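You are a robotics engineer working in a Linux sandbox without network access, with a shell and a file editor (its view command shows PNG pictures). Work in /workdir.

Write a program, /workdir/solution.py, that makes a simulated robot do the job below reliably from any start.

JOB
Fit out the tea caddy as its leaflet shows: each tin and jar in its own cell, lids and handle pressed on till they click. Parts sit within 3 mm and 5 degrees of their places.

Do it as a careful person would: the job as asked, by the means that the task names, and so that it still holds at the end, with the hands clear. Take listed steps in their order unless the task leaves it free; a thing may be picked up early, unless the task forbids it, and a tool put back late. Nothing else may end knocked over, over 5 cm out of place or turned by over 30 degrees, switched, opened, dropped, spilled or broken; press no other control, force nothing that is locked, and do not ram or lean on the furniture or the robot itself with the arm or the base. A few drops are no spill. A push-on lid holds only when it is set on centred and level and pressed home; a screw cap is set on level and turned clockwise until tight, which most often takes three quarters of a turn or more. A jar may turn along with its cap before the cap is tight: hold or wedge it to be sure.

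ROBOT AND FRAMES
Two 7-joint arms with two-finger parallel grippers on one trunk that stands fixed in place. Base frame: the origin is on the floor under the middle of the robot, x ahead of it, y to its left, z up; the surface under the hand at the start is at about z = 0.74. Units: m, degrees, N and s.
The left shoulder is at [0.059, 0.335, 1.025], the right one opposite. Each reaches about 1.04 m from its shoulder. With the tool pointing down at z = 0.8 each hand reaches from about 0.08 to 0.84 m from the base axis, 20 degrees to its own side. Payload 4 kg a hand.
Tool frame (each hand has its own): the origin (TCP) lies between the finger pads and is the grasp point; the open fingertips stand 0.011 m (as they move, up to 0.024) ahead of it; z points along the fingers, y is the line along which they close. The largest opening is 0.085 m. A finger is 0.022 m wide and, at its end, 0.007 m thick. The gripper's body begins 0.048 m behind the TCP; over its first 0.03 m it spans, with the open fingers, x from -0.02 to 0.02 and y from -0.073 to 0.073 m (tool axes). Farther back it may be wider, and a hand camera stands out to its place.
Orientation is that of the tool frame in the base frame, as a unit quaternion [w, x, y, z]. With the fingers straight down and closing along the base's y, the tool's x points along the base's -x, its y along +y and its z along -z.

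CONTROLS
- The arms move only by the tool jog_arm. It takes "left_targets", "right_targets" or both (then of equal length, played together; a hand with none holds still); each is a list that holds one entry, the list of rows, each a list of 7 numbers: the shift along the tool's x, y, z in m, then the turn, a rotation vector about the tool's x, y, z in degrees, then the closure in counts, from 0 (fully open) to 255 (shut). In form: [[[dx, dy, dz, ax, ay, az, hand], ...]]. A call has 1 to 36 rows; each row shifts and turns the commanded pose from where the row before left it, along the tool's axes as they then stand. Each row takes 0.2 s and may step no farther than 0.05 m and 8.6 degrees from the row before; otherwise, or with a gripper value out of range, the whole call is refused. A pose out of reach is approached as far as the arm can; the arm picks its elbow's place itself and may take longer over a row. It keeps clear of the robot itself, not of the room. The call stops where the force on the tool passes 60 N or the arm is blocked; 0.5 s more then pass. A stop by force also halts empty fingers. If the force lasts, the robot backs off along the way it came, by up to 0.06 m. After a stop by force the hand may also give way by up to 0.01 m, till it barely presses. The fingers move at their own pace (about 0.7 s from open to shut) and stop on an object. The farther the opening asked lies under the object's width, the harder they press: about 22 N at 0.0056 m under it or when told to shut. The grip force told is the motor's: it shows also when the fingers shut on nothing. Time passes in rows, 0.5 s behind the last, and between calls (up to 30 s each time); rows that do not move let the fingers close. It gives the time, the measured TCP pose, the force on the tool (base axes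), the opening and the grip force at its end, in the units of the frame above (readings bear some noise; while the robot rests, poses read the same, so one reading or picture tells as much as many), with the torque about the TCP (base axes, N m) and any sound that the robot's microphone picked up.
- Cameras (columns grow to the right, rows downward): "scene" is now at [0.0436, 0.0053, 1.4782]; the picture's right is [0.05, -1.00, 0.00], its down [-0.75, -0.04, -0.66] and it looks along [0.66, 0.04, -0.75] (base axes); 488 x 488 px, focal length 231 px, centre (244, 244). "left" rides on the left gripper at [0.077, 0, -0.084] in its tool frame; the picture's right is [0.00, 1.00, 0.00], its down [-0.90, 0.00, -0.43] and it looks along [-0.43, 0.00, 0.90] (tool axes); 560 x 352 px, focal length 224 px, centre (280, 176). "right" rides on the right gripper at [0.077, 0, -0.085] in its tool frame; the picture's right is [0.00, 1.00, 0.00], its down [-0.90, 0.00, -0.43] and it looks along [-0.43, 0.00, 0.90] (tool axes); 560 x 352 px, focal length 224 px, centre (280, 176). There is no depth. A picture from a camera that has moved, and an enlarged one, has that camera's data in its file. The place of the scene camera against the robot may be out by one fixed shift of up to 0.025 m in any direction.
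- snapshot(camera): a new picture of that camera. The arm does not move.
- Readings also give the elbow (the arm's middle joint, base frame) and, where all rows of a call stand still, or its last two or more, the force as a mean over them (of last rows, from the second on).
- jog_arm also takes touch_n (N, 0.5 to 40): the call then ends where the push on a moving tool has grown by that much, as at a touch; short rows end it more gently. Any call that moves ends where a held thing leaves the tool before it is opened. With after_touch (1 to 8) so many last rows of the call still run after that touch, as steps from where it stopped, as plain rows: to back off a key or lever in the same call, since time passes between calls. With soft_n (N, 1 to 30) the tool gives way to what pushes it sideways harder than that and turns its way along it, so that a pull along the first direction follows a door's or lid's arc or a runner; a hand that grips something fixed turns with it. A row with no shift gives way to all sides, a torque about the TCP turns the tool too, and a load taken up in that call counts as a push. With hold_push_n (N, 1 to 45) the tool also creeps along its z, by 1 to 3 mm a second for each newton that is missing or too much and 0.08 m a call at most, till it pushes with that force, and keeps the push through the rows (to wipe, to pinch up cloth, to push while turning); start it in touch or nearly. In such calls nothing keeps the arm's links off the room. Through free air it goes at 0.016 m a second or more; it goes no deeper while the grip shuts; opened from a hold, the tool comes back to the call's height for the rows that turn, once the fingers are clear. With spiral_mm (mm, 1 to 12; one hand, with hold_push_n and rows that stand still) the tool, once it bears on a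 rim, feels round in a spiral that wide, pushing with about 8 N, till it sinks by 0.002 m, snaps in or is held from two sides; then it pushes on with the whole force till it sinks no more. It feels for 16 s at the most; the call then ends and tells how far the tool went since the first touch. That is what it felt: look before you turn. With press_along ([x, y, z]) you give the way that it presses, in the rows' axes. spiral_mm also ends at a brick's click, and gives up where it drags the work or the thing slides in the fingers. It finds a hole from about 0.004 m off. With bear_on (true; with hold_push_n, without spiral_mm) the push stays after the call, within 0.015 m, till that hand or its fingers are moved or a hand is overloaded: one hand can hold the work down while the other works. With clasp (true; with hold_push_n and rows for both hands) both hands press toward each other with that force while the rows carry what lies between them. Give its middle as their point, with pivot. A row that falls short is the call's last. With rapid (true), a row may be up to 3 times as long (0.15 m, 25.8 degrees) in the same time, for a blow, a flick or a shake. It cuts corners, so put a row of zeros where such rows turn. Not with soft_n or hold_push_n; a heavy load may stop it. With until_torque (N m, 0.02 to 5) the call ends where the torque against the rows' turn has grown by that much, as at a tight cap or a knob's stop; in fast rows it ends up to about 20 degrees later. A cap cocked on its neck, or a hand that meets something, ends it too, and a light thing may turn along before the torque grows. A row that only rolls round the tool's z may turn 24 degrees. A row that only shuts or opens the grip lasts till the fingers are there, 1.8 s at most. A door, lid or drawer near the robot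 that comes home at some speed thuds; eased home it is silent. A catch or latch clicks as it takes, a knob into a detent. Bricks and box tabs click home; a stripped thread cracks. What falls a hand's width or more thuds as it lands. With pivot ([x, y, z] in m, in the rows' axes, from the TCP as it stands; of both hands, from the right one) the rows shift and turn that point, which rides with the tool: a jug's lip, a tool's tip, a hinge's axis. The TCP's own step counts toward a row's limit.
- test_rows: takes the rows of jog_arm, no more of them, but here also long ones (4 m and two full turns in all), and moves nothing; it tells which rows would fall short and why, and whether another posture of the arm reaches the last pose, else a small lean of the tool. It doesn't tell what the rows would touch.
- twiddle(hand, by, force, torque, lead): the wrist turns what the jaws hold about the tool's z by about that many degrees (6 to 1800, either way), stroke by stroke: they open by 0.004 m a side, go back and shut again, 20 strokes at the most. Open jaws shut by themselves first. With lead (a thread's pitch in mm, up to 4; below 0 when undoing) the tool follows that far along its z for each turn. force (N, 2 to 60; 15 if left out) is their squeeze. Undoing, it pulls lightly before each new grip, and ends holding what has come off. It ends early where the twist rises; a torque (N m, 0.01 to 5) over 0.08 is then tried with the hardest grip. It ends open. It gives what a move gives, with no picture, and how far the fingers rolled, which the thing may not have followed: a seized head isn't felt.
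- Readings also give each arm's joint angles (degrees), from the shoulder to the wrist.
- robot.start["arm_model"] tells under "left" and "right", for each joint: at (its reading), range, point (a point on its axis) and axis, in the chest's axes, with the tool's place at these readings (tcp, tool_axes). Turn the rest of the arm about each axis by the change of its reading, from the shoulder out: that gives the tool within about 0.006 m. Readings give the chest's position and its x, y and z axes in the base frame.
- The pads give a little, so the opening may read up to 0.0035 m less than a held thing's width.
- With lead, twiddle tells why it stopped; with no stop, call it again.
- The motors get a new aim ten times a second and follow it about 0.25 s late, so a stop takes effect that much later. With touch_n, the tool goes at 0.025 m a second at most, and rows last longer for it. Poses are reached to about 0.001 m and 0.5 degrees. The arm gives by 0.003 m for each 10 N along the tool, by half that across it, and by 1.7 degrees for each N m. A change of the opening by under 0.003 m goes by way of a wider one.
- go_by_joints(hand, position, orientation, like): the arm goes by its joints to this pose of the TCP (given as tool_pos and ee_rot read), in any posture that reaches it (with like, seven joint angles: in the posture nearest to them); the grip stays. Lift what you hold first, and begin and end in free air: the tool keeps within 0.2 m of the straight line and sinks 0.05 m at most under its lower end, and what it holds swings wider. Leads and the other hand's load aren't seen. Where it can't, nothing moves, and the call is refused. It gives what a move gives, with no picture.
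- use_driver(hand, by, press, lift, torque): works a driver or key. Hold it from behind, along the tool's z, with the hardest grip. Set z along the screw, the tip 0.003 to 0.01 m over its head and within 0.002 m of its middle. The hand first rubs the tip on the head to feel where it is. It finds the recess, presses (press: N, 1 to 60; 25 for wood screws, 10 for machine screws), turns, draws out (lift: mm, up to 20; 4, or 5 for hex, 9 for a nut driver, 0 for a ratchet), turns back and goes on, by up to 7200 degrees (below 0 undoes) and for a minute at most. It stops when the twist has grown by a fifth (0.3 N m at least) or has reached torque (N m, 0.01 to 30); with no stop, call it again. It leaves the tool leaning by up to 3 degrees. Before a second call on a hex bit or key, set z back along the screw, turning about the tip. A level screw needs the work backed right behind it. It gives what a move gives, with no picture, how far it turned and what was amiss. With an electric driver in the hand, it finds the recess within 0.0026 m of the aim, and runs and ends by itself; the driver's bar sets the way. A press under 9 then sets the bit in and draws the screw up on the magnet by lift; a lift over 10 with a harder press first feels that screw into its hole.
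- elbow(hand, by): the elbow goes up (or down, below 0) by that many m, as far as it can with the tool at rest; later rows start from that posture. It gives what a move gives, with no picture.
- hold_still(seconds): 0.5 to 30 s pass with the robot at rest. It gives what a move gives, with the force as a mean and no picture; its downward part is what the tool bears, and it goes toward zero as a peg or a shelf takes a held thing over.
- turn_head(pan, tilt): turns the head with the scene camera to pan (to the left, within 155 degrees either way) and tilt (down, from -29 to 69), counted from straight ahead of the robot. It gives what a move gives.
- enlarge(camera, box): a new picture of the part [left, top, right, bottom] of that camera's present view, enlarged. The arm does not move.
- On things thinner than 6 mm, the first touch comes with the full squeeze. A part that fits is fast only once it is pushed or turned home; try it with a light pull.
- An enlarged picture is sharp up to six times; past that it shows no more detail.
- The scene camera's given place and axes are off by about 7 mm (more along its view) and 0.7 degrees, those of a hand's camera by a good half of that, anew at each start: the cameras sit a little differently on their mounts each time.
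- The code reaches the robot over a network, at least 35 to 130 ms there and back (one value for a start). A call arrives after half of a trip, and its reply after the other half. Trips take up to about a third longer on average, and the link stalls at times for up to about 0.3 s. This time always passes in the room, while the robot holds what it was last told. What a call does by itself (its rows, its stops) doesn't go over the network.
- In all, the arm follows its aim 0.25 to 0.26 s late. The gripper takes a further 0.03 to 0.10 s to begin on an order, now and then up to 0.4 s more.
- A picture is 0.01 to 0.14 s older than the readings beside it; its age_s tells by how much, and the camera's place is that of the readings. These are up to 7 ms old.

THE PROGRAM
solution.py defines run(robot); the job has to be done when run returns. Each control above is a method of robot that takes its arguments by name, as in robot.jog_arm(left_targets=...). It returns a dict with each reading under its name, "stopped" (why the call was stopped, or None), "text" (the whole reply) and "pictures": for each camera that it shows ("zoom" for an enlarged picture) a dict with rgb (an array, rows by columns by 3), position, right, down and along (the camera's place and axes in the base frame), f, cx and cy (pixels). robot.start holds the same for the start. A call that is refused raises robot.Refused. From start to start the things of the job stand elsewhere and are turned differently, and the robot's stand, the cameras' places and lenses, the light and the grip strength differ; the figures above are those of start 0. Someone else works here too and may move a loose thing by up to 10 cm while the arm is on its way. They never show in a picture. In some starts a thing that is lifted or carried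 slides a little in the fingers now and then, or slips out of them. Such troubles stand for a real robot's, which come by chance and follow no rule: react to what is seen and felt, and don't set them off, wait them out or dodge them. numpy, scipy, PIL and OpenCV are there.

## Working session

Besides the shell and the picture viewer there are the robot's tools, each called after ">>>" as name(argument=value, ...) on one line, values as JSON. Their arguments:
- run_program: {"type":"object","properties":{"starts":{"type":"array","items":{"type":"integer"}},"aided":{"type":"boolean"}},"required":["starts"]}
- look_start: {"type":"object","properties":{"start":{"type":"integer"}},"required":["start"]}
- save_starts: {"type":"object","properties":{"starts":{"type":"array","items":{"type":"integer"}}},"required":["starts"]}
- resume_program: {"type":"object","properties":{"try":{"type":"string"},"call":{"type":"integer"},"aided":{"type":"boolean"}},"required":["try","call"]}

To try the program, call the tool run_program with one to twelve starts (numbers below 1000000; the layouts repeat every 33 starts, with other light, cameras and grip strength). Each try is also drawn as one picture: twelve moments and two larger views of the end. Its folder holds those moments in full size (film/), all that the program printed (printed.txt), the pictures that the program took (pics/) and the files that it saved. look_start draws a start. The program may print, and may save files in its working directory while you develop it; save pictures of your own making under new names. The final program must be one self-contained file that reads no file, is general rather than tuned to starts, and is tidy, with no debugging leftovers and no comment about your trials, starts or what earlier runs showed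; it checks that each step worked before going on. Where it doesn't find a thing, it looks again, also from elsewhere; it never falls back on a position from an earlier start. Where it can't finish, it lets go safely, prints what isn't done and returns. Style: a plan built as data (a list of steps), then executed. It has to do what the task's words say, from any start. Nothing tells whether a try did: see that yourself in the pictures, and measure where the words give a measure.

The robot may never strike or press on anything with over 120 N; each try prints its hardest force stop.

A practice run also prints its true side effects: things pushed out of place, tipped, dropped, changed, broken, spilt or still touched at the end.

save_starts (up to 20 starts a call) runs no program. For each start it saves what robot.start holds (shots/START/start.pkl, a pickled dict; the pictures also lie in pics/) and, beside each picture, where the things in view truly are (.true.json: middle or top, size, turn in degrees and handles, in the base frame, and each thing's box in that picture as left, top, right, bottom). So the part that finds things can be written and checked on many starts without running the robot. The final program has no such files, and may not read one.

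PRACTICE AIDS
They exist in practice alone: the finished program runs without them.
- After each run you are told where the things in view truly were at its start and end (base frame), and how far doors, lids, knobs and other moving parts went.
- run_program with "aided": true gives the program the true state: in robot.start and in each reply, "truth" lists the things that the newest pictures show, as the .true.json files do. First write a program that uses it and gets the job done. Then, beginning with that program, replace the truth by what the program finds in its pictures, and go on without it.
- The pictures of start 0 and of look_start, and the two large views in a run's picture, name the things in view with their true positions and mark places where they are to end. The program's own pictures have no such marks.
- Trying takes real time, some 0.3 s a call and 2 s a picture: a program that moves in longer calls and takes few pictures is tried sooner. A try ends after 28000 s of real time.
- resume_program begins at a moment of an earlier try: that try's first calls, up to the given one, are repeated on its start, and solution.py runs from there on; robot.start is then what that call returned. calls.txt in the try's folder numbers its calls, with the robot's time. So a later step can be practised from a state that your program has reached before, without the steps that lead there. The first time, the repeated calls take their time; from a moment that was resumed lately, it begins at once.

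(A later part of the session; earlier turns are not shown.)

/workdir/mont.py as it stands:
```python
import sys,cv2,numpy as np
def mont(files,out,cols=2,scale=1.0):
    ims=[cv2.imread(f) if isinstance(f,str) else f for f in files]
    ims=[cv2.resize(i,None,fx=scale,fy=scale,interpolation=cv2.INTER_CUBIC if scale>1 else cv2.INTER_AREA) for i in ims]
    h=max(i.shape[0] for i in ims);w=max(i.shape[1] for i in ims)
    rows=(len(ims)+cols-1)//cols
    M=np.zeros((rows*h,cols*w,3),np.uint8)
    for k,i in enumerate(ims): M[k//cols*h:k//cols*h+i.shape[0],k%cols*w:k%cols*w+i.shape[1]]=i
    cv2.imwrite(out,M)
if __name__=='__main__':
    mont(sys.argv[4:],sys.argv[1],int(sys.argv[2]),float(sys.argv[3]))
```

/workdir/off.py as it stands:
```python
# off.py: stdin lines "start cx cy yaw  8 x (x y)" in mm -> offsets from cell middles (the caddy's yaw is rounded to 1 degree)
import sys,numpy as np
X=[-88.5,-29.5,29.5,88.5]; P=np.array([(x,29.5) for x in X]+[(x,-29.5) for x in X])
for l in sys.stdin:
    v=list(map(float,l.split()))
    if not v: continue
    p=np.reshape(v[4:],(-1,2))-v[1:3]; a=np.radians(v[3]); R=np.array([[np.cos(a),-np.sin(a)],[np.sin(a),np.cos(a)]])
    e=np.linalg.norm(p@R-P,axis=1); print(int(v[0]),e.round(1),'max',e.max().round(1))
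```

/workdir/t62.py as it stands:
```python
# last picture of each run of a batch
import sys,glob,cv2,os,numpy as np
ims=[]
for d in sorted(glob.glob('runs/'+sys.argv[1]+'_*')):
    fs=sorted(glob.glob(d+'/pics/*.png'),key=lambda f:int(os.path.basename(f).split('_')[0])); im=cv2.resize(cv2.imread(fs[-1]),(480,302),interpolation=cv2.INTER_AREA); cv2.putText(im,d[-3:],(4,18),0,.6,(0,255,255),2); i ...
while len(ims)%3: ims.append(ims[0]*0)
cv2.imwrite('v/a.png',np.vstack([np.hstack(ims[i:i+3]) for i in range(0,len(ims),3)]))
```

>>> run_program(starts=[157,158,159,160,161,162,163,164,165,166])

```text
start 157: the program ran to its end; ended at 837 s after 662 calls; force stops 0; side effects: none; picture: runs/036_start157/film.png
truly, at the start (base frame, m): tea caddy middle [0.467, 0.163, 0.761], turned -7.0 degrees; short divider middle [0.605, 0.47, 0.766], turned 0.0 degrees; short divider middle [0.605, 0.41, 0.766], turned 0.0 degrees; short divider middle [0.605, 0.35, 0.766], turned 0.0 degrees; long divider middle [0.699, 0.41, 0.766], turned -90.0 degrees; black tea tin middle [0.373, -0.24, 0.782], turned -97.0 degrees; green tea tin middle [0.652, -0.101, 0.787], turned 125.0 degrees; mint tea tin middle [0.549, -0.133, 0.787], turned 157.0 degrees; lemon tea tin middle [0.453, -0.115, 0.782], turned -113.0 degrees; coffee jar middle [0.864, -0.19, 0.776], turned -127.0 degrees; cocoa jar middle [0.589, -0.281, 0.781], turned -160.0 degrees; sugar jar middle [0.671, 0.068, 0.776], turned -30.0 degrees; honey jar middle [0.65, -0.446, 0.776], turned 55.0 degrees; tin lid middle [0.63, -0.187, 0.753], turned 66.0 degrees; tin lid middle [0.554, 0.023, 0.748], turned -99.0 degrees; tin lid middle [0.524, -0.434, 0.748], turned 26.0 degrees
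truly, at the end (base frame, m): tea caddy middle [0.467, 0.163, 0.761], turned -7.0 degrees; short divider middle [0.526, 0.156, 0.77], turned -97.0 degrees; short divider middle [0.468, 0.163, 0.77], turned -97.0 degrees; short divider middle [0.409, 0.17, 0.77], turned -97.0 degrees; long divider middle [0.468, 0.162, 0.77], turned -7.0 degrees; black tea tin middle [0.382, 0.203, 0.792], turned -56.0 degrees; green tea tin middle [0.44, 0.196, 0.792], turned 133.0 degrees; mint tea tin middle [0.499, 0.188, 0.792], turned -179.0 degrees; lemon tea tin middle [0.558, 0.182, 0.792], turned -89.0 degrees; coffee jar middle [0.376, 0.144, 0.786], turned -30.0 degrees; cocoa jar middle [0.434, 0.137, 0.786], turned -27.0 degrees; sugar jar middle [0.493, 0.13, 0.786], turned 38.0 degrees; honey jar middle [0.551, 0.123, 0.786], turned 108.0 degrees; tin lid middle [0.44, 0.196, 0.83], turned 73.0 degrees; tin lid middle [0.382, 0.203, 0.83], turned -104.0 degrees; tin lid middle [0.499, 0.188, 0.83], turned 35.0 degrees
handle: the handle slipped out of the hand
The caddy is fitted out.

start 158: the program ran to its end; ended at 816 s after 650 calls; force stops 0; side effects: none; picture: runs/036_start158/film.png
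truly, at the start (base frame, m): tea caddy middle [0.522, 0.222, 0.761], turned -3.0 degrees; short divider middle [0.605, 0.57, 0.766], turned 0.0 degrees; short divider middle [0.605, 0.51, 0.766], turned 0.0 degrees; short divider middle [0.605, 0.45, 0.766], turned 0.0 degrees; long divider middle [0.699, 0.51, 0.766], turned -90.0 degrees; black tea tin middle [0.73, -0.229, 0.787], turned -167.0 degrees; green tea tin middle [0.706, 0.078, 0.782], turned 123.0 degrees; mint tea tin middle [0.52, -0.338, 0.782], turned -55.0 degrees; lemon tea tin middle [0.452, -0.07, 0.782], turned -96.0 degrees; coffee jar middle [0.871, -0.09, 0.776], turned -67.0 degrees; cocoa jar middle [0.839, -0.202, 0.776], turned -153.0 degrees; sugar jar middle [0.45, 0.07, 0.776], turned -76.0 degrees; honey jar middle [0.566, -0.078, 0.781], turned 101.0 degrees; tin lid middle [0.434, -0.196, 0.748], turned -20.0 degrees; tin lid middle [0.718, -0.069, 0.753], turned -4.0 degrees; tin lid middle [0.681, -0.331, 0.748], turned 163.0 degrees
truly, at the end (base frame, m): tea caddy middle [0.522, 0.222, 0.761], turned -3.0 degrees; short divider middle [0.581, 0.22, 0.77], turned -93.0 degrees; short divider middle [0.522, 0.222, 0.77], turned -93.0 degrees; short divider middle [0.463, 0.225, 0.77], turned -93.0 degrees; long divider middle [0.523, 0.222, 0.77], turned 177.0 degrees; black tea tin middle [0.434, 0.256, 0.792], turned -125.0 degrees; green tea tin middle [0.494, 0.253, 0.792], turned 121.0 degrees; mint tea tin middle [0.552, 0.25, 0.792], turned 138.0 degrees; lemon tea tin middle [0.61, 0.247, 0.792], turned -56.0 degrees; coffee jar middle [0.432, 0.197, 0.786], turned 6.0 degrees; cocoa jar middle [0.491, 0.193, 0.786], turned -111.0 degrees; sugar jar middle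 [0.55, 0.192, 0.786], turned -94.0 degrees; honey jar middle [0.609, 0.188, 0.786], turned 98.0 degrees; tin lid middle [0.552, 0.25, 0.83], turned 36.0 degrees; tin lid middle [0.494, 0.253, 0.83], turned 25.0 degrees; tin lid middle [0.61, 0.247, 0.83], turned 132.0 degrees
the green tea does not sit well and is set in again
The caddy is fitted out.

start 159: the program ran to its end; ended at 807 s after 643 calls; force stops 0; side effects: none; picture: runs/036_start159/film.png
truly, at the start (base frame, m): tea caddy middle [0.507, 0.211, 0.761], turned 176.0 degrees; short divider middle [0.605, 0.52, 0.766], turned 0.0 degrees; short divider middle [0.605, 0.46, 0.766], turned 0.0 degrees; short divider middle [0.605, 0.4, 0.766], turned 0.0 degrees; long divider middle [0.699, 0.46, 0.766], turned -90.0 degrees; black tea tin middle [0.822, -0.157, 0.782], turned -127.0 degrees; green tea tin middle [0.72, -0.062, 0.787], turned -90.0 degrees; mint tea tin middle [0.654, -0.377, 0.782], turned -150.0 degrees; lemon tea tin middle [0.655, -0.128, 0.787], turned 169.0 degrees; coffee jar middle [0.671, 0.044, 0.776], turned 134.0 degrees; cocoa jar middle [0.825, -0.317, 0.776], turned -140.0 degrees; sugar jar middle [0.632, -0.257, 0.781], turned 145.0 degrees; honey jar middle [0.461, 0.083, 0.776], turned -21.0 degrees; tin lid middle [0.734, -0.146, 0.753], turned -121.0 degrees; tin lid middle [0.463, -0.036, 0.748], turned -164.0 degrees; tin lid middle [0.456, -0.353, 0.748], turned -127.0 degrees
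truly, at the end (base frame, m): tea caddy middle [0.507, 0.211, 0.761], turned 176.0 degrees; short divider middle [0.448, 0.215, 0.77], turned -94.0 degrees; short divider middle [0.507, 0.211, 0.77], turned -94.0 degrees; short divider middle [0.566, 0.207, 0.77], turned -94.0 degrees; long divider middle [0.507, 0.212, 0.77], turned 176.0 degrees; black tea tin middle [0.592, 0.175, 0.792], turned -70.0 degrees; green tea tin middle [0.534, 0.179, 0.792], turned -79.0 degrees; mint tea tin middle [0.474, 0.183, 0.792], turned -139.0 degrees; lemon tea tin middle [0.416, 0.188, 0.792], turned 163.0 degrees; coffee jar middle [0.598, 0.233, 0.786], turned 85.0 degrees; cocoa jar middle [0.538, 0.238, 0.786], turned -84.0 degrees; sugar jar middle [0.478, 0.244, 0.786], turned -160.0 degrees; honey jar middle [0.42, 0.246, 0.786], turned -26.0 degrees; tin lid middle [0.534, 0.179, 0.83], turned 145.0 degrees; tin lid middle [0.592, 0.175, 0.83], turned -138.0 degrees; tin lid middle [0.474, 0.183, 0.83], turned -132.0 degrees
black tea: the black tea is not as it was
The caddy is fitted out.

start 160: the program ran to its end; ended at 854 s after 664 calls; force stops 0; side effects: none; picture: runs/036_start160/film.png
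truly, at the start (base frame, m): tea caddy middle [0.57, 0.054, 0.761], turned -19.0 degrees; short divider middle [0.605, 0.47, 0.766], turned 0.0 degrees; short divider middle [0.605, 0.41, 0.766], turned 0.0 degrees; short divider middle [0.605, 0.35, 0.766], turned 0.0 degrees; long divider middle [0.699, 0.41, 0.766], turned -90.0 degrees; black tea tin middle [0.932, -0.198, 0.782], turned -150.0 degrees; green tea tin middle [0.848, -0.231, 0.782], turned 65.0 degrees; mint tea tin middle [0.654, -0.448, 0.782], turned 97.0 degrees; lemon tea tin middle [0.72, -0.184, 0.787], turned -90.0 degrees; coffee jar middle [0.813, -0.402, 0.776], turned -68.0 degrees; cocoa jar middle [0.648, -0.257, 0.781], turned -123.0 degrees; sugar jar middle [0.397, -0.228, 0.776], turned 38.0 degrees; honey jar middle [0.721, -0.119, 0.781], turned -4.0 degrees; tin lid middle [0.636, -0.11, 0.753], turned -50.0 degrees; tin lid middle [0.397, -0.137, 0.748], turned 158.0 degrees; tin lid middle [0.56, -0.256, 0.753], turned 90.0 degrees
truly, at the end (base frame, m): tea caddy middle [0.571, 0.054, 0.761], turned -19.0 degrees; short divider middle [0.627, 0.034, 0.77], turned -109.0 degrees; short divider middle [0.571, 0.054, 0.77], turned -109.0 degrees; short divider middle [0.515, 0.073, 0.77], turned -109.0 degrees; long divider middle [0.571, 0.053, 0.77], turned -19.0 degrees; black tea tin middle [0.497, 0.11, 0.792], turned -169.0 degrees; green tea tin middle [0.552, 0.093, 0.792], turned 23.0 degrees; mint tea tin middle [0.607, 0.074, 0.792], turned 123.0 degrees; lemon tea tin middle [0.663, 0.053, 0.792], turned -138.0 degrees; coffee jar middle [0.477, 0.054, 0.786], turned 3.0 degrees; cocoa jar middle [0.533, 0.036, 0.786], turned -97.0 degrees; sugar jar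 middle [0.589, 0.016, 0.786], turned 124.0 degrees; honey jar middle [0.643, -0.003, 0.786], turned 98.0 degrees; tin lid middle [0.497, 0.11, 0.83], turned 170.0 degrees; tin lid middle [0.552, 0.093, 0.83], turned -161.0 degrees; tin lid middle [0.607, 0.074, 0.83], turned 56.0 degrees
green tea: the green tea is not as it was
The caddy is fitted out.

start 161: the program ran to its end; ended at 806 s after 663 calls; force stops 0; side effects: none; picture: runs/036_start161/film.png
truly, at the start (base frame, m): tea caddy middle [0.58, 0.095, 0.761], turned -90.0 degrees; short divider middle [0.605, 0.47, 0.766], turned 0.0 degrees; short divider middle [0.605, 0.41, 0.766], turned 0.0 degrees; short divider middle [0.605, 0.35, 0.766], turned 0.0 degrees; long divider middle [0.699, 0.41, 0.766], turned -90.0 degrees; black tea tin middle [0.825, -0.296, 0.782], turned 141.0 degrees; green tea tin middle [0.633, -0.172, 0.787], turned 98.0 degrees; mint tea tin middle [0.713, -0.111, 0.787], turned -111.0 degrees; lemon tea tin middle [0.711, -0.204, 0.787], turned 1.0 degrees; coffee jar middle [0.6, -0.446, 0.776], turned 133.0 degrees; cocoa jar middle [0.448, 0.126, 0.776], turned -155.0 degrees; sugar jar middle [0.858, -0.201, 0.776], turned -5.0 degrees; honey jar middle [0.602, -0.322, 0.781], turned -174.0 degrees; tin lid middle [0.706, 0.073, 0.748], turned -113.0 degrees; tin lid middle [0.716, -0.01, 0.748], turned 156.0 degrees; tin lid middle [0.555, -0.106, 0.753], turned -17.0 degrees
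truly, at the end (base frame, m): tea caddy middle [0.58, 0.095, 0.761], turned -90.0 degrees; short divider middle [0.58, 0.036, 0.77], turned 0.0 degrees; short divider middle [0.58, 0.095, 0.77], turned 0.0 degrees; short divider middle [0.58, 0.155, 0.77], turned 0.0 degrees; long divider middle [0.581, 0.096, 0.77], turned -90.0 degrees; black tea tin middle [0.609, 0.185, 0.792], turned -173.0 degrees; green tea tin middle [0.609, 0.124, 0.792], turned 169.0 degrees; mint tea tin middle [0.608, 0.066, 0.792], turned -65.0 degrees; lemon tea tin middle [0.61, 0.008, 0.792], turned 62.0 degrees; coffee jar middle [0.55, 0.184, 0.786], turned -152.0 degrees; cocoa jar middle [0.55, 0.125, 0.786], turned -170.0 degrees; sugar jar middle [0.551, 0.065, 0.786], turned -65.0 degrees; honey jar middle [0.549, 0.007, 0.786], turned -129.0 degrees; tin lid middle [0.609, 0.185, 0.83], turned -150.0 degrees; tin lid middle [0.609, 0.124, 0.83], turned 175.0 degrees; tin lid middle [0.608, 0.066, 0.83], turned -16.0 degrees
The caddy is fitted out.

start 162: the program ran to its end; ended at 1001 s after 800 calls; force stops 0; side effects: none; picture: runs/036_start162/film.png
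truly, at the start (base frame, m): tea caddy middle [0.591, 0.203, 0.761], turned 171.0 degrees; short divider middle [0.605, 0.52, 0.766], turned 0.0 degrees; short divider middle [0.605, 0.46, 0.766], turned 0.0 degrees; short divider middle [0.605, 0.4, 0.766], turned 0.0 degrees; long divider middle [0.699, 0.46, 0.766], turned -90.0 degrees; black tea tin middle [0.605, -0.203, 0.787], turned 62.0 degrees; green tea tin middle [0.406, -0.147, 0.782], turned -94.0 degrees; mint tea tin middle [0.465, -0.349, 0.782], turned 82.0 degrees; lemon tea tin middle [0.79, -0.271, 0.782], turned -94.0 degrees; coffee jar middle [0.68, -0.288, 0.781], turned 73.0 degrees; cocoa jar middle [0.789, -0.171, 0.776], turned 142.0 degrees; sugar jar middle [0.673, -0.095, 0.781], turned 131.0 degrees; honey jar middle [0.634, -0.394, 0.776], turned 161.0 degrees; tin lid middle [0.612, 0.037, 0.748], turned -35.0 degrees; tin lid middle [0.727, -0.371, 0.748], turned 164.0 degrees; tin lid middle [0.426, -0.004, 0.748], turned -134.0 degrees
truly, at the end (base frame, m): tea caddy middle [0.591, 0.203, 0.761], turned 171.0 degrees; short divider middle [0.532, 0.213, 0.77], turned -99.0 degrees; short divider middle [0.591, 0.203, 0.77], turned -99.0 degrees; short divider middle [0.649, 0.193, 0.77], turned -99.0 degrees; long divider middle [0.59, 0.203, 0.77], turned 171.0 degrees; black tea tin middle [0.673, 0.159, 0.792], turned 81.0 degrees; green tea tin middle [0.614, 0.168, 0.792], turned -44.0 degrees; mint tea tin middle [0.555, 0.178, 0.792], turned 174.0 degrees; lemon tea tin middle [0.498, 0.189, 0.792], turned -74.0 degrees; coffee jar middle [0.683, 0.218, 0.786], turned 42.0 degrees; cocoa jar middle [0.624, 0.228, 0.786], turned 116.0 degrees; sugar jar middle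 [0.568, 0.238, 0.786], turned 102.0 degrees; honey jar middle [0.508, 0.247, 0.786], turned -176.0 degrees; tin lid middle [0.673, 0.159, 0.83], turned -16.0 degrees; tin lid middle [0.498, 0.189, 0.83], turned -161.0 degrees; tin lid middle [0.614, 0.168, 0.83], turned -98.0 degrees
short divider: the short divider slipped out of the hand
lid on the mint tea: the lid does not go home
coffee: the coffee is not as it was
sugar: the sugar slipped out of the hand
sugar: the sugar slipped out of the hand
The caddy is fitted out.

start 163: the program ran to its end; ended at 997 s after 789 calls; force stops 0; side effects: none; picture: runs/036_start163/film.png
truly, at the start (base frame, m): tea caddy middle [0.525, 0.135, 0.761], turned 175.0 degrees; short divider middle [0.605, 0.47, 0.766], turned 0.0 degrees; short divider middle [0.605, 0.41, 0.766], turned 0.0 degrees; short divider middle [0.605, 0.35, 0.766], turned 0.0 degrees; long divider middle [0.699, 0.41, 0.766], turned -90.0 degrees; black tea tin middle [0.455, -0.278, 0.782], turned 111.0 degrees; green tea tin middle [0.64, -0.112, 0.787], turned -51.0 degrees; mint tea tin middle [0.72, -0.328, 0.787], turned -90.0 degrees; lemon tea tin middle [0.716, -0.211, 0.787], turned -178.0 degrees; coffee jar middle [0.621, -0.004, 0.776], turned 160.0 degrees; cocoa jar middle [0.828, -0.16, 0.776], turned 2.0 degrees; sugar jar middle [0.923, -0.265, 0.776], turned -112.0 degrees; honey jar middle [0.702, -0.008, 0.776], turned 57.0 degrees; tin lid middle [0.643, -0.243, 0.753], turned 160.0 degrees; tin lid middle [0.842, -0.248, 0.748], turned 165.0 degrees; tin lid middle [0.497, 0.002, 0.748], turned 129.0 degrees
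truly, at the end (base frame, m): tea caddy middle [0.526, 0.135, 0.761], turned 175.0 degrees; short divider middle [0.466, 0.141, 0.77], turned -95.0 degrees; short divider middle [0.526, 0.136, 0.77], turned -96.0 degrees; short divider middle [0.585, 0.13, 0.77], turned -95.0 degrees; long divider middle [0.526, 0.135, 0.77], turned -5.0 degrees; black tea tin middle [0.609, 0.098, 0.792], turned 121.0 degrees; green tea tin middle [0.551, 0.103, 0.792], turned -58.0 degrees; mint tea tin middle [0.493, 0.108, 0.792], turned -78.0 degrees; lemon tea tin middle [0.434, 0.114, 0.792], turned 178.0 degrees; coffee jar middle [0.618, 0.156, 0.786], turned 109.0 degrees; cocoa jar middle [0.558, 0.162, 0.786], turned 146.0 degrees; sugar jar middle [0.499, 0.167, 0.786], turned 3.0 degrees; honey jar middle [0.439, 0.173, 0.786], turned -24.0 degrees; tin lid middle [0.551, 0.103, 0.83], turned 152.0 degrees; tin lid middle [0.493, 0.108, 0.83], turned 146.0 degrees; tin lid middle [0.609, 0.098, 0.83], turned -174.0 degrees
lid on the green tea: the lid is not as it was
the mint tea does not sit well and is set in again
the mint tea does not sit well and is set in again
cocoa: the grip on the cocoa is not free
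cocoa: the cocoa can't be set down in this hold
The caddy is fitted out.

start 164: the program ran to its end; ended at 831 s after 665 calls; force stops 0; side effects: none; picture: runs/036_start164/film.png
truly, at the start (base frame, m): tea caddy middle [0.558, 0.161, 0.761], turned -167.0 degrees; short divider middle [0.605, 0.52, 0.766], turned 0.0 degrees; short divider middle [0.605, 0.46, 0.766], turned 0.0 degrees; short divider middle [0.605, 0.4, 0.766], turned 0.0 degrees; long divider middle [0.699, 0.46, 0.766], turned -90.0 degrees; black tea tin middle [0.452, 0.015, 0.782], turned -129.0 degrees; green tea tin middle [0.563, -0.101, 0.787], turned 125.0 degrees; mint tea tin middle [0.788, -0.383, 0.782], turned 61.0 degrees; lemon tea tin middle [0.556, -0.243, 0.787], turned 171.0 degrees; coffee jar middle [0.727, -0.235, 0.781], turned 104.0 degrees; cocoa jar middle [0.56, 0.022, 0.776], turned -179.0 degrees; sugar jar middle [0.711, 0.014, 0.776], turned 114.0 degrees; honey jar middle [0.653, -0.141, 0.781], turned 143.0 degrees; tin lid middle [0.368, -0.035, 0.748], turned -112.0 degrees; tin lid middle [0.834, -0.148, 0.748], turned 50.0 degrees; tin lid middle [0.528, -0.379, 0.748], turned 134.0 degrees
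truly, at the end (base frame, m): tea caddy middle [0.559, 0.16, 0.761], turned -167.0 degrees; short divider middle [0.501, 0.147, 0.77], turned -77.0 degrees; short divider middle [0.558, 0.16, 0.77], turned -77.0 degrees; short divider middle [0.616, 0.173, 0.77], turned -77.0 degrees; long divider middle [0.558, 0.16, 0.77], turned -167.0 degrees; black tea tin middle [0.651, 0.151, 0.792], turned -103.0 degrees; green tea tin middle [0.593, 0.138, 0.792], turned 168.0 degrees; mint tea tin middle [0.536, 0.126, 0.792], turned 101.0 degrees; lemon tea tin middle [0.48, 0.111, 0.792], turned -176.0 degrees; coffee jar middle [0.639, 0.209, 0.786], turned 56.0 degrees; cocoa jar middle [0.581, 0.196, 0.786], turned -93.0 degrees; sugar jar middle [0.523, 0.183, 0.786], turned 21.0 degrees; honey jar middle [0.465, 0.17, 0.786], turned 96.0 degrees; tin lid middle [0.651, 0.151, 0.83], turned -58.0 degrees; tin lid middle [0.536, 0.126, 0.83], turned 29.0 degrees; tin lid middle [0.48, 0.111, 0.83], turned 147.0 degrees
the lemon tea does not sit well and is set in again
the mint tea does not sit well and is set in again
The caddy is fitted out.

start 165: the program ran to its end; ended at 1033 s after 841 calls; force stops 0; side effects: none; picture: runs/036_start165/film.png
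truly, at the start (base frame, m): tea caddy middle [0.468, 0.113, 0.761], turned -170.0 degrees; short divider middle [0.605, 0.47, 0.766], turned 0.0 degrees; short divider middle [0.605, 0.41, 0.766], turned 0.0 degrees; short divider middle [0.605, 0.35, 0.766], turned 0.0 degrees; long divider middle [0.699, 0.41, 0.766], turned -90.0 degrees; black tea tin middle [0.644, -0.305, 0.787], turned -26.0 degrees; green tea tin middle [0.425, -0.082, 0.782], turned -51.0 degrees; mint tea tin middle [0.691, -0.447, 0.782], turned 108.0 degrees; lemon tea tin middle [0.919, -0.172, 0.782], turned 112.0 degrees; coffee jar middle [0.546, -0.156, 0.781], turned 118.0 degrees; cocoa jar middle [0.789, -0.376, 0.776], turned 76.0 degrees; sugar jar middle [0.65, -0.173, 0.781], turned 21.0 degrees; honey jar middle [0.838, -0.284, 0.776], turned -118.0 degrees; tin lid middle [0.446, -0.188, 0.748], turned -102.0 degrees; tin lid middle [0.682, -0.004, 0.748], turned 134.0 degrees; tin lid middle [0.56, -0.256, 0.753], turned 90.0 degrees
truly, at the end (base frame, m): tea caddy middle [0.468, 0.113, 0.761], turned -170.0 degrees; short divider middle [0.409, 0.102, 0.77], turned -80.0 degrees; short divider middle [0.468, 0.112, 0.77], turned -80.0 degrees; short divider middle [0.526, 0.122, 0.77], turned -81.0 degrees; long divider middle [0.467, 0.112, 0.77], turned -170.0 degrees; black tea tin middle [0.56, 0.099, 0.792], turned 13.0 degrees; green tea tin middle [0.501, 0.088, 0.792], turned -14.0 degrees; mint tea tin middle [0.444, 0.077, 0.792], turned 147.0 degrees; lemon tea tin middle [0.385, 0.068, 0.792], turned 89.0 degrees; coffee jar middle [0.551, 0.156, 0.786], turned 98.0 degrees; cocoa jar middle [0.492, 0.146, 0.786], turned 42.0 degrees; sugar jar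 middle [0.435, 0.138, 0.786], turned 62.0 degrees; honey jar middle [0.375, 0.127, 0.786], turned -169.0 degrees; tin lid middle [0.501, 0.088, 0.83], turned -33.0 degrees; tin lid middle [0.56, 0.099, 0.83], turned 113.0 degrees; tin lid middle [0.444, 0.077, 0.83], turned 130.0 degrees
long divider: the fingers did not close on the long divider
green tea: the green tea is not as it was
the black tea does not sit well and is set in again
the lemon tea does not sit well and is set in again
the lemon tea does not sit well and is set in again
the lemon tea does not sit well and is set in again
the mint tea does not sit well and is set in again
The caddy is fitted out.

start 166: the program ran to its end; ended at 960 s after 717 calls; force stops 0; side effects: none; picture: runs/036_start166/film.png
truly, at the start (base frame, m): tea caddy middle [0.511, 0.063, 0.761], turned 161.0 degrees; short divider middle [0.605, 0.42, 0.766], turned 0.0 degrees; short divider middle [0.605, 0.36, 0.766], turned 0.0 degrees; short divider middle [0.605, 0.3, 0.766], turned 0.0 degrees; long divider middle [0.699, 0.36, 0.766], turned -90.0 degrees; black tea tin middle [0.719, -0.162, 0.787], turned 171.0 degrees; green tea tin middle [0.869, -0.434, 0.782], turned -85.0 degrees; mint tea tin middle [0.719, -0.086, 0.782], turned -8.0 degrees; lemon tea tin middle [0.72, -0.234, 0.787], turned -90.0 degrees; coffee jar middle [0.831, -0.231, 0.776], turned 175.0 degrees; cocoa jar middle [0.722, 0.001, 0.776], turned -81.0 degrees; sugar jar middle [0.442, -0.181, 0.776], turned -150.0 degrees; honey jar middle [0.58, -0.256, 0.781], turned -171.0 degrees; tin lid middle [0.364, -0.188, 0.748], turned -4.0 degrees; tin lid middle [0.679, -0.473, 0.748], turned -38.0 degrees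; tin lid middle [0.57, -0.163, 0.753], turned -108.0 degrees
truly, at the end (base frame, m): tea caddy middle [0.511, 0.063, 0.761], turned 161.0 degrees; short divider middle [0.456, 0.082, 0.77], turned -109.0 degrees; short divider middle [0.511, 0.063, 0.77], turned -109.0 degrees; short divider middle [0.568, 0.045, 0.77], turned -109.0 degrees; long divider middle [0.512, 0.063, 0.77], turned -19.0 degrees; black tea tin middle [0.584, 0.006, 0.792], turned 150.0 degrees; green tea tin middle [0.531, 0.024, 0.792], turned -90.0 degrees; mint tea tin middle [0.474, 0.044, 0.792], turned -10.0 degrees; lemon tea tin middle [0.417, 0.062, 0.792], turned -113.0 degrees; coffee jar middle [0.605, 0.062, 0.786], turned -132.0 degrees; cocoa jar middle [0.549, 0.082, 0.786], turned -114.0 degrees; sugar jar middle [0.493, 0.1, 0.786], turned -64.0 degrees; honey jar middle [0.438, 0.119, 0.786], turned 0.0 degrees; tin lid middle [0.531, 0.024, 0.83], turned 7.0 degrees; tin lid middle [0.417, 0.062, 0.83], turned 14.0 degrees; tin lid middle [0.584, 0.006, 0.83], turned -22.0 degrees
the green tea does not sit well and is set in again
the lemon tea does not sit well and is set in again
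honey: the honey slipped out of the hand
The caddy is fitted out.
```

```bash
cd /workdir && python off.py <<'E'
157 467 163 -7 382 203 440 196 499 188 558 182 376 144 434 137 493 130 551 123
158 522 222 -3 434 256 494 253 552 250 610 247 432 197 491 193 550 192 609 188
159 507 211 176 592 175 534 179 474 183 416 188 598 233 538 238 478 244 420 246
160 571 54 -19 497 110 552 93 607 74 663 53 477 54 533 36 589 16 643 -3
161 580 95 -90 609 185 609 124 608 66 610 8 550 184 550 125 551 65 549 7
162 591 203 171 673 159 614 168 555 178 498 189 683 218 624 228 568 238 508 247
163 526 135 175 609 98 551 103 493 108 434 114 618 156 558 162 499 167 439 173
164 559 160 -167 651 151 593 138 536 126 480 111 639 209 581 196 523 183 465 170
165 468 113 -170 560 99 501 88 444 77 385 68 551 156 492 146 435 138 375 127
166 511 63 161 584 6 531 24 474 44 417 62 605 62 549 82 493 100 438 119
E
python t62.py 036; cat src/*.py | cmp - solution.py && cmp solution.py runs/036_start166/solution.py && echo "delivered file is the one that ran"; cp -r src old/src_036
```

```text
157 [0.8 1.3 1.1 0.7 0.7 0.3 0.3 0.3] max 1.3
158 [1.2 0.1 1.  1.9 0.2 1.1 1.  0.2] max 1.9
159 [1.3 0.6 1.6 0.7 1.4 0.6 2.2 1. ] max 2.2
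160 [0.7 1.7 2.3 1.3 1.2 0.6 0.6 2.1] max 2.3
161 [1.6 0.7 1.6 1.6 0.7 0.7 0.7 1.6] max 1.6
162 [1.3 2.  2.3 1.6 0.3 0.9 2.  1. ] max 2.3
163 [2.6 1.8 1.1 1.4 1.4 0.2 0.2 1.7] max 2.6
164 [0.9 1.4 1.6 0.7 0.5 0.6 1.1 1.6] max 1.6
165 [0.4 1.6 1.8 1.1 1.7 1.2 1.6 0.8] max 1.8
166 [1.1 2.3 0.9 2.  0.7 0.9 0.6 1.3] max 2.3
delivered file is the one that ran
```

View /workdir/v/a.png

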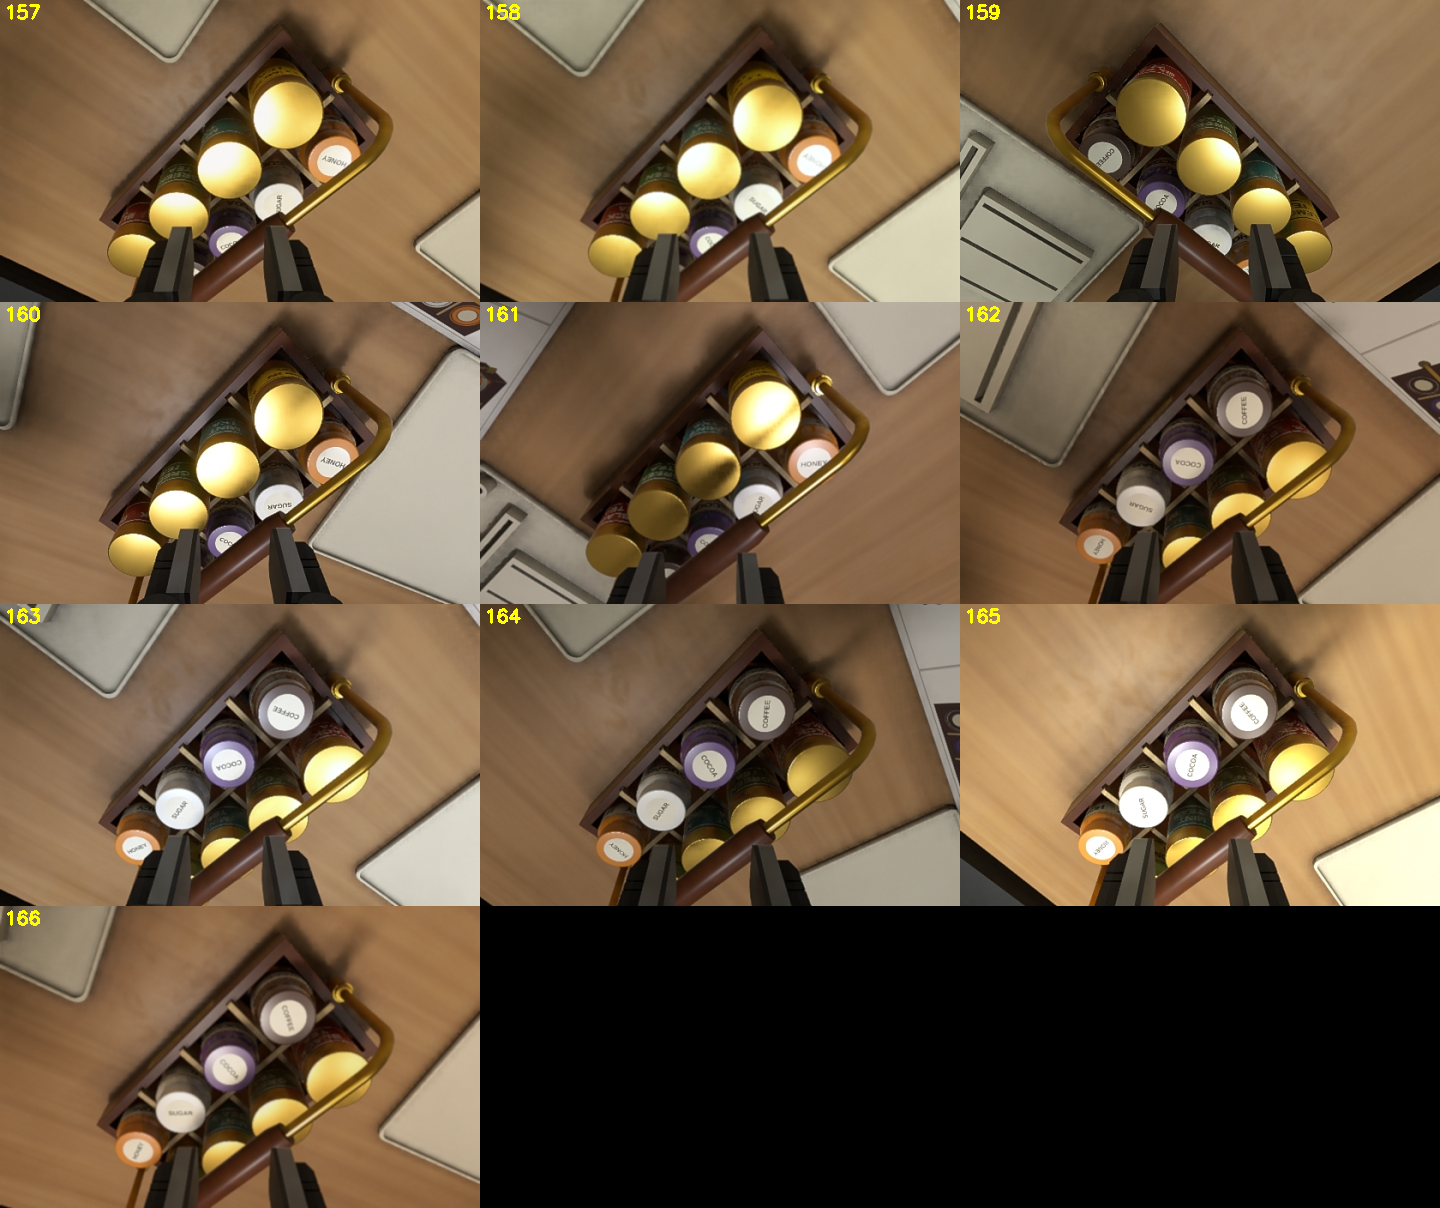

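```bash
cd /workdir && python - <<'E'
import glob,cv2
from mont import mont
ims=[]
for s in (163,165):
    f=sorted(glob.glob(f'runs/036_start{s}/film/*.png'))[-1]; i=cv2.imread(f); h,w=i.shape[:2]
    i=cv2.resize(i[int(h*.42):int(h*.76),int(w*.27):int(w*.67)],(600,510),interpolation=cv2.INTER_CUBIC); cv2.putText(i,str(s),(4,22),0,.8,(0,255,255),2); ims.append(i)
mont(ims,'v/b.png',2)
E
```

```text
(no output)
```

View /workdir/v/b.png

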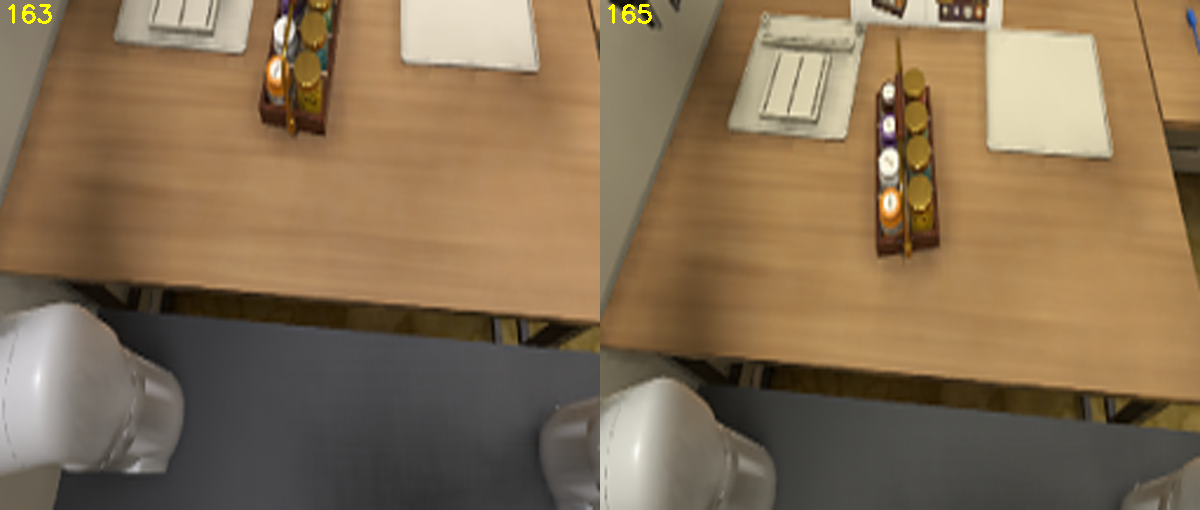

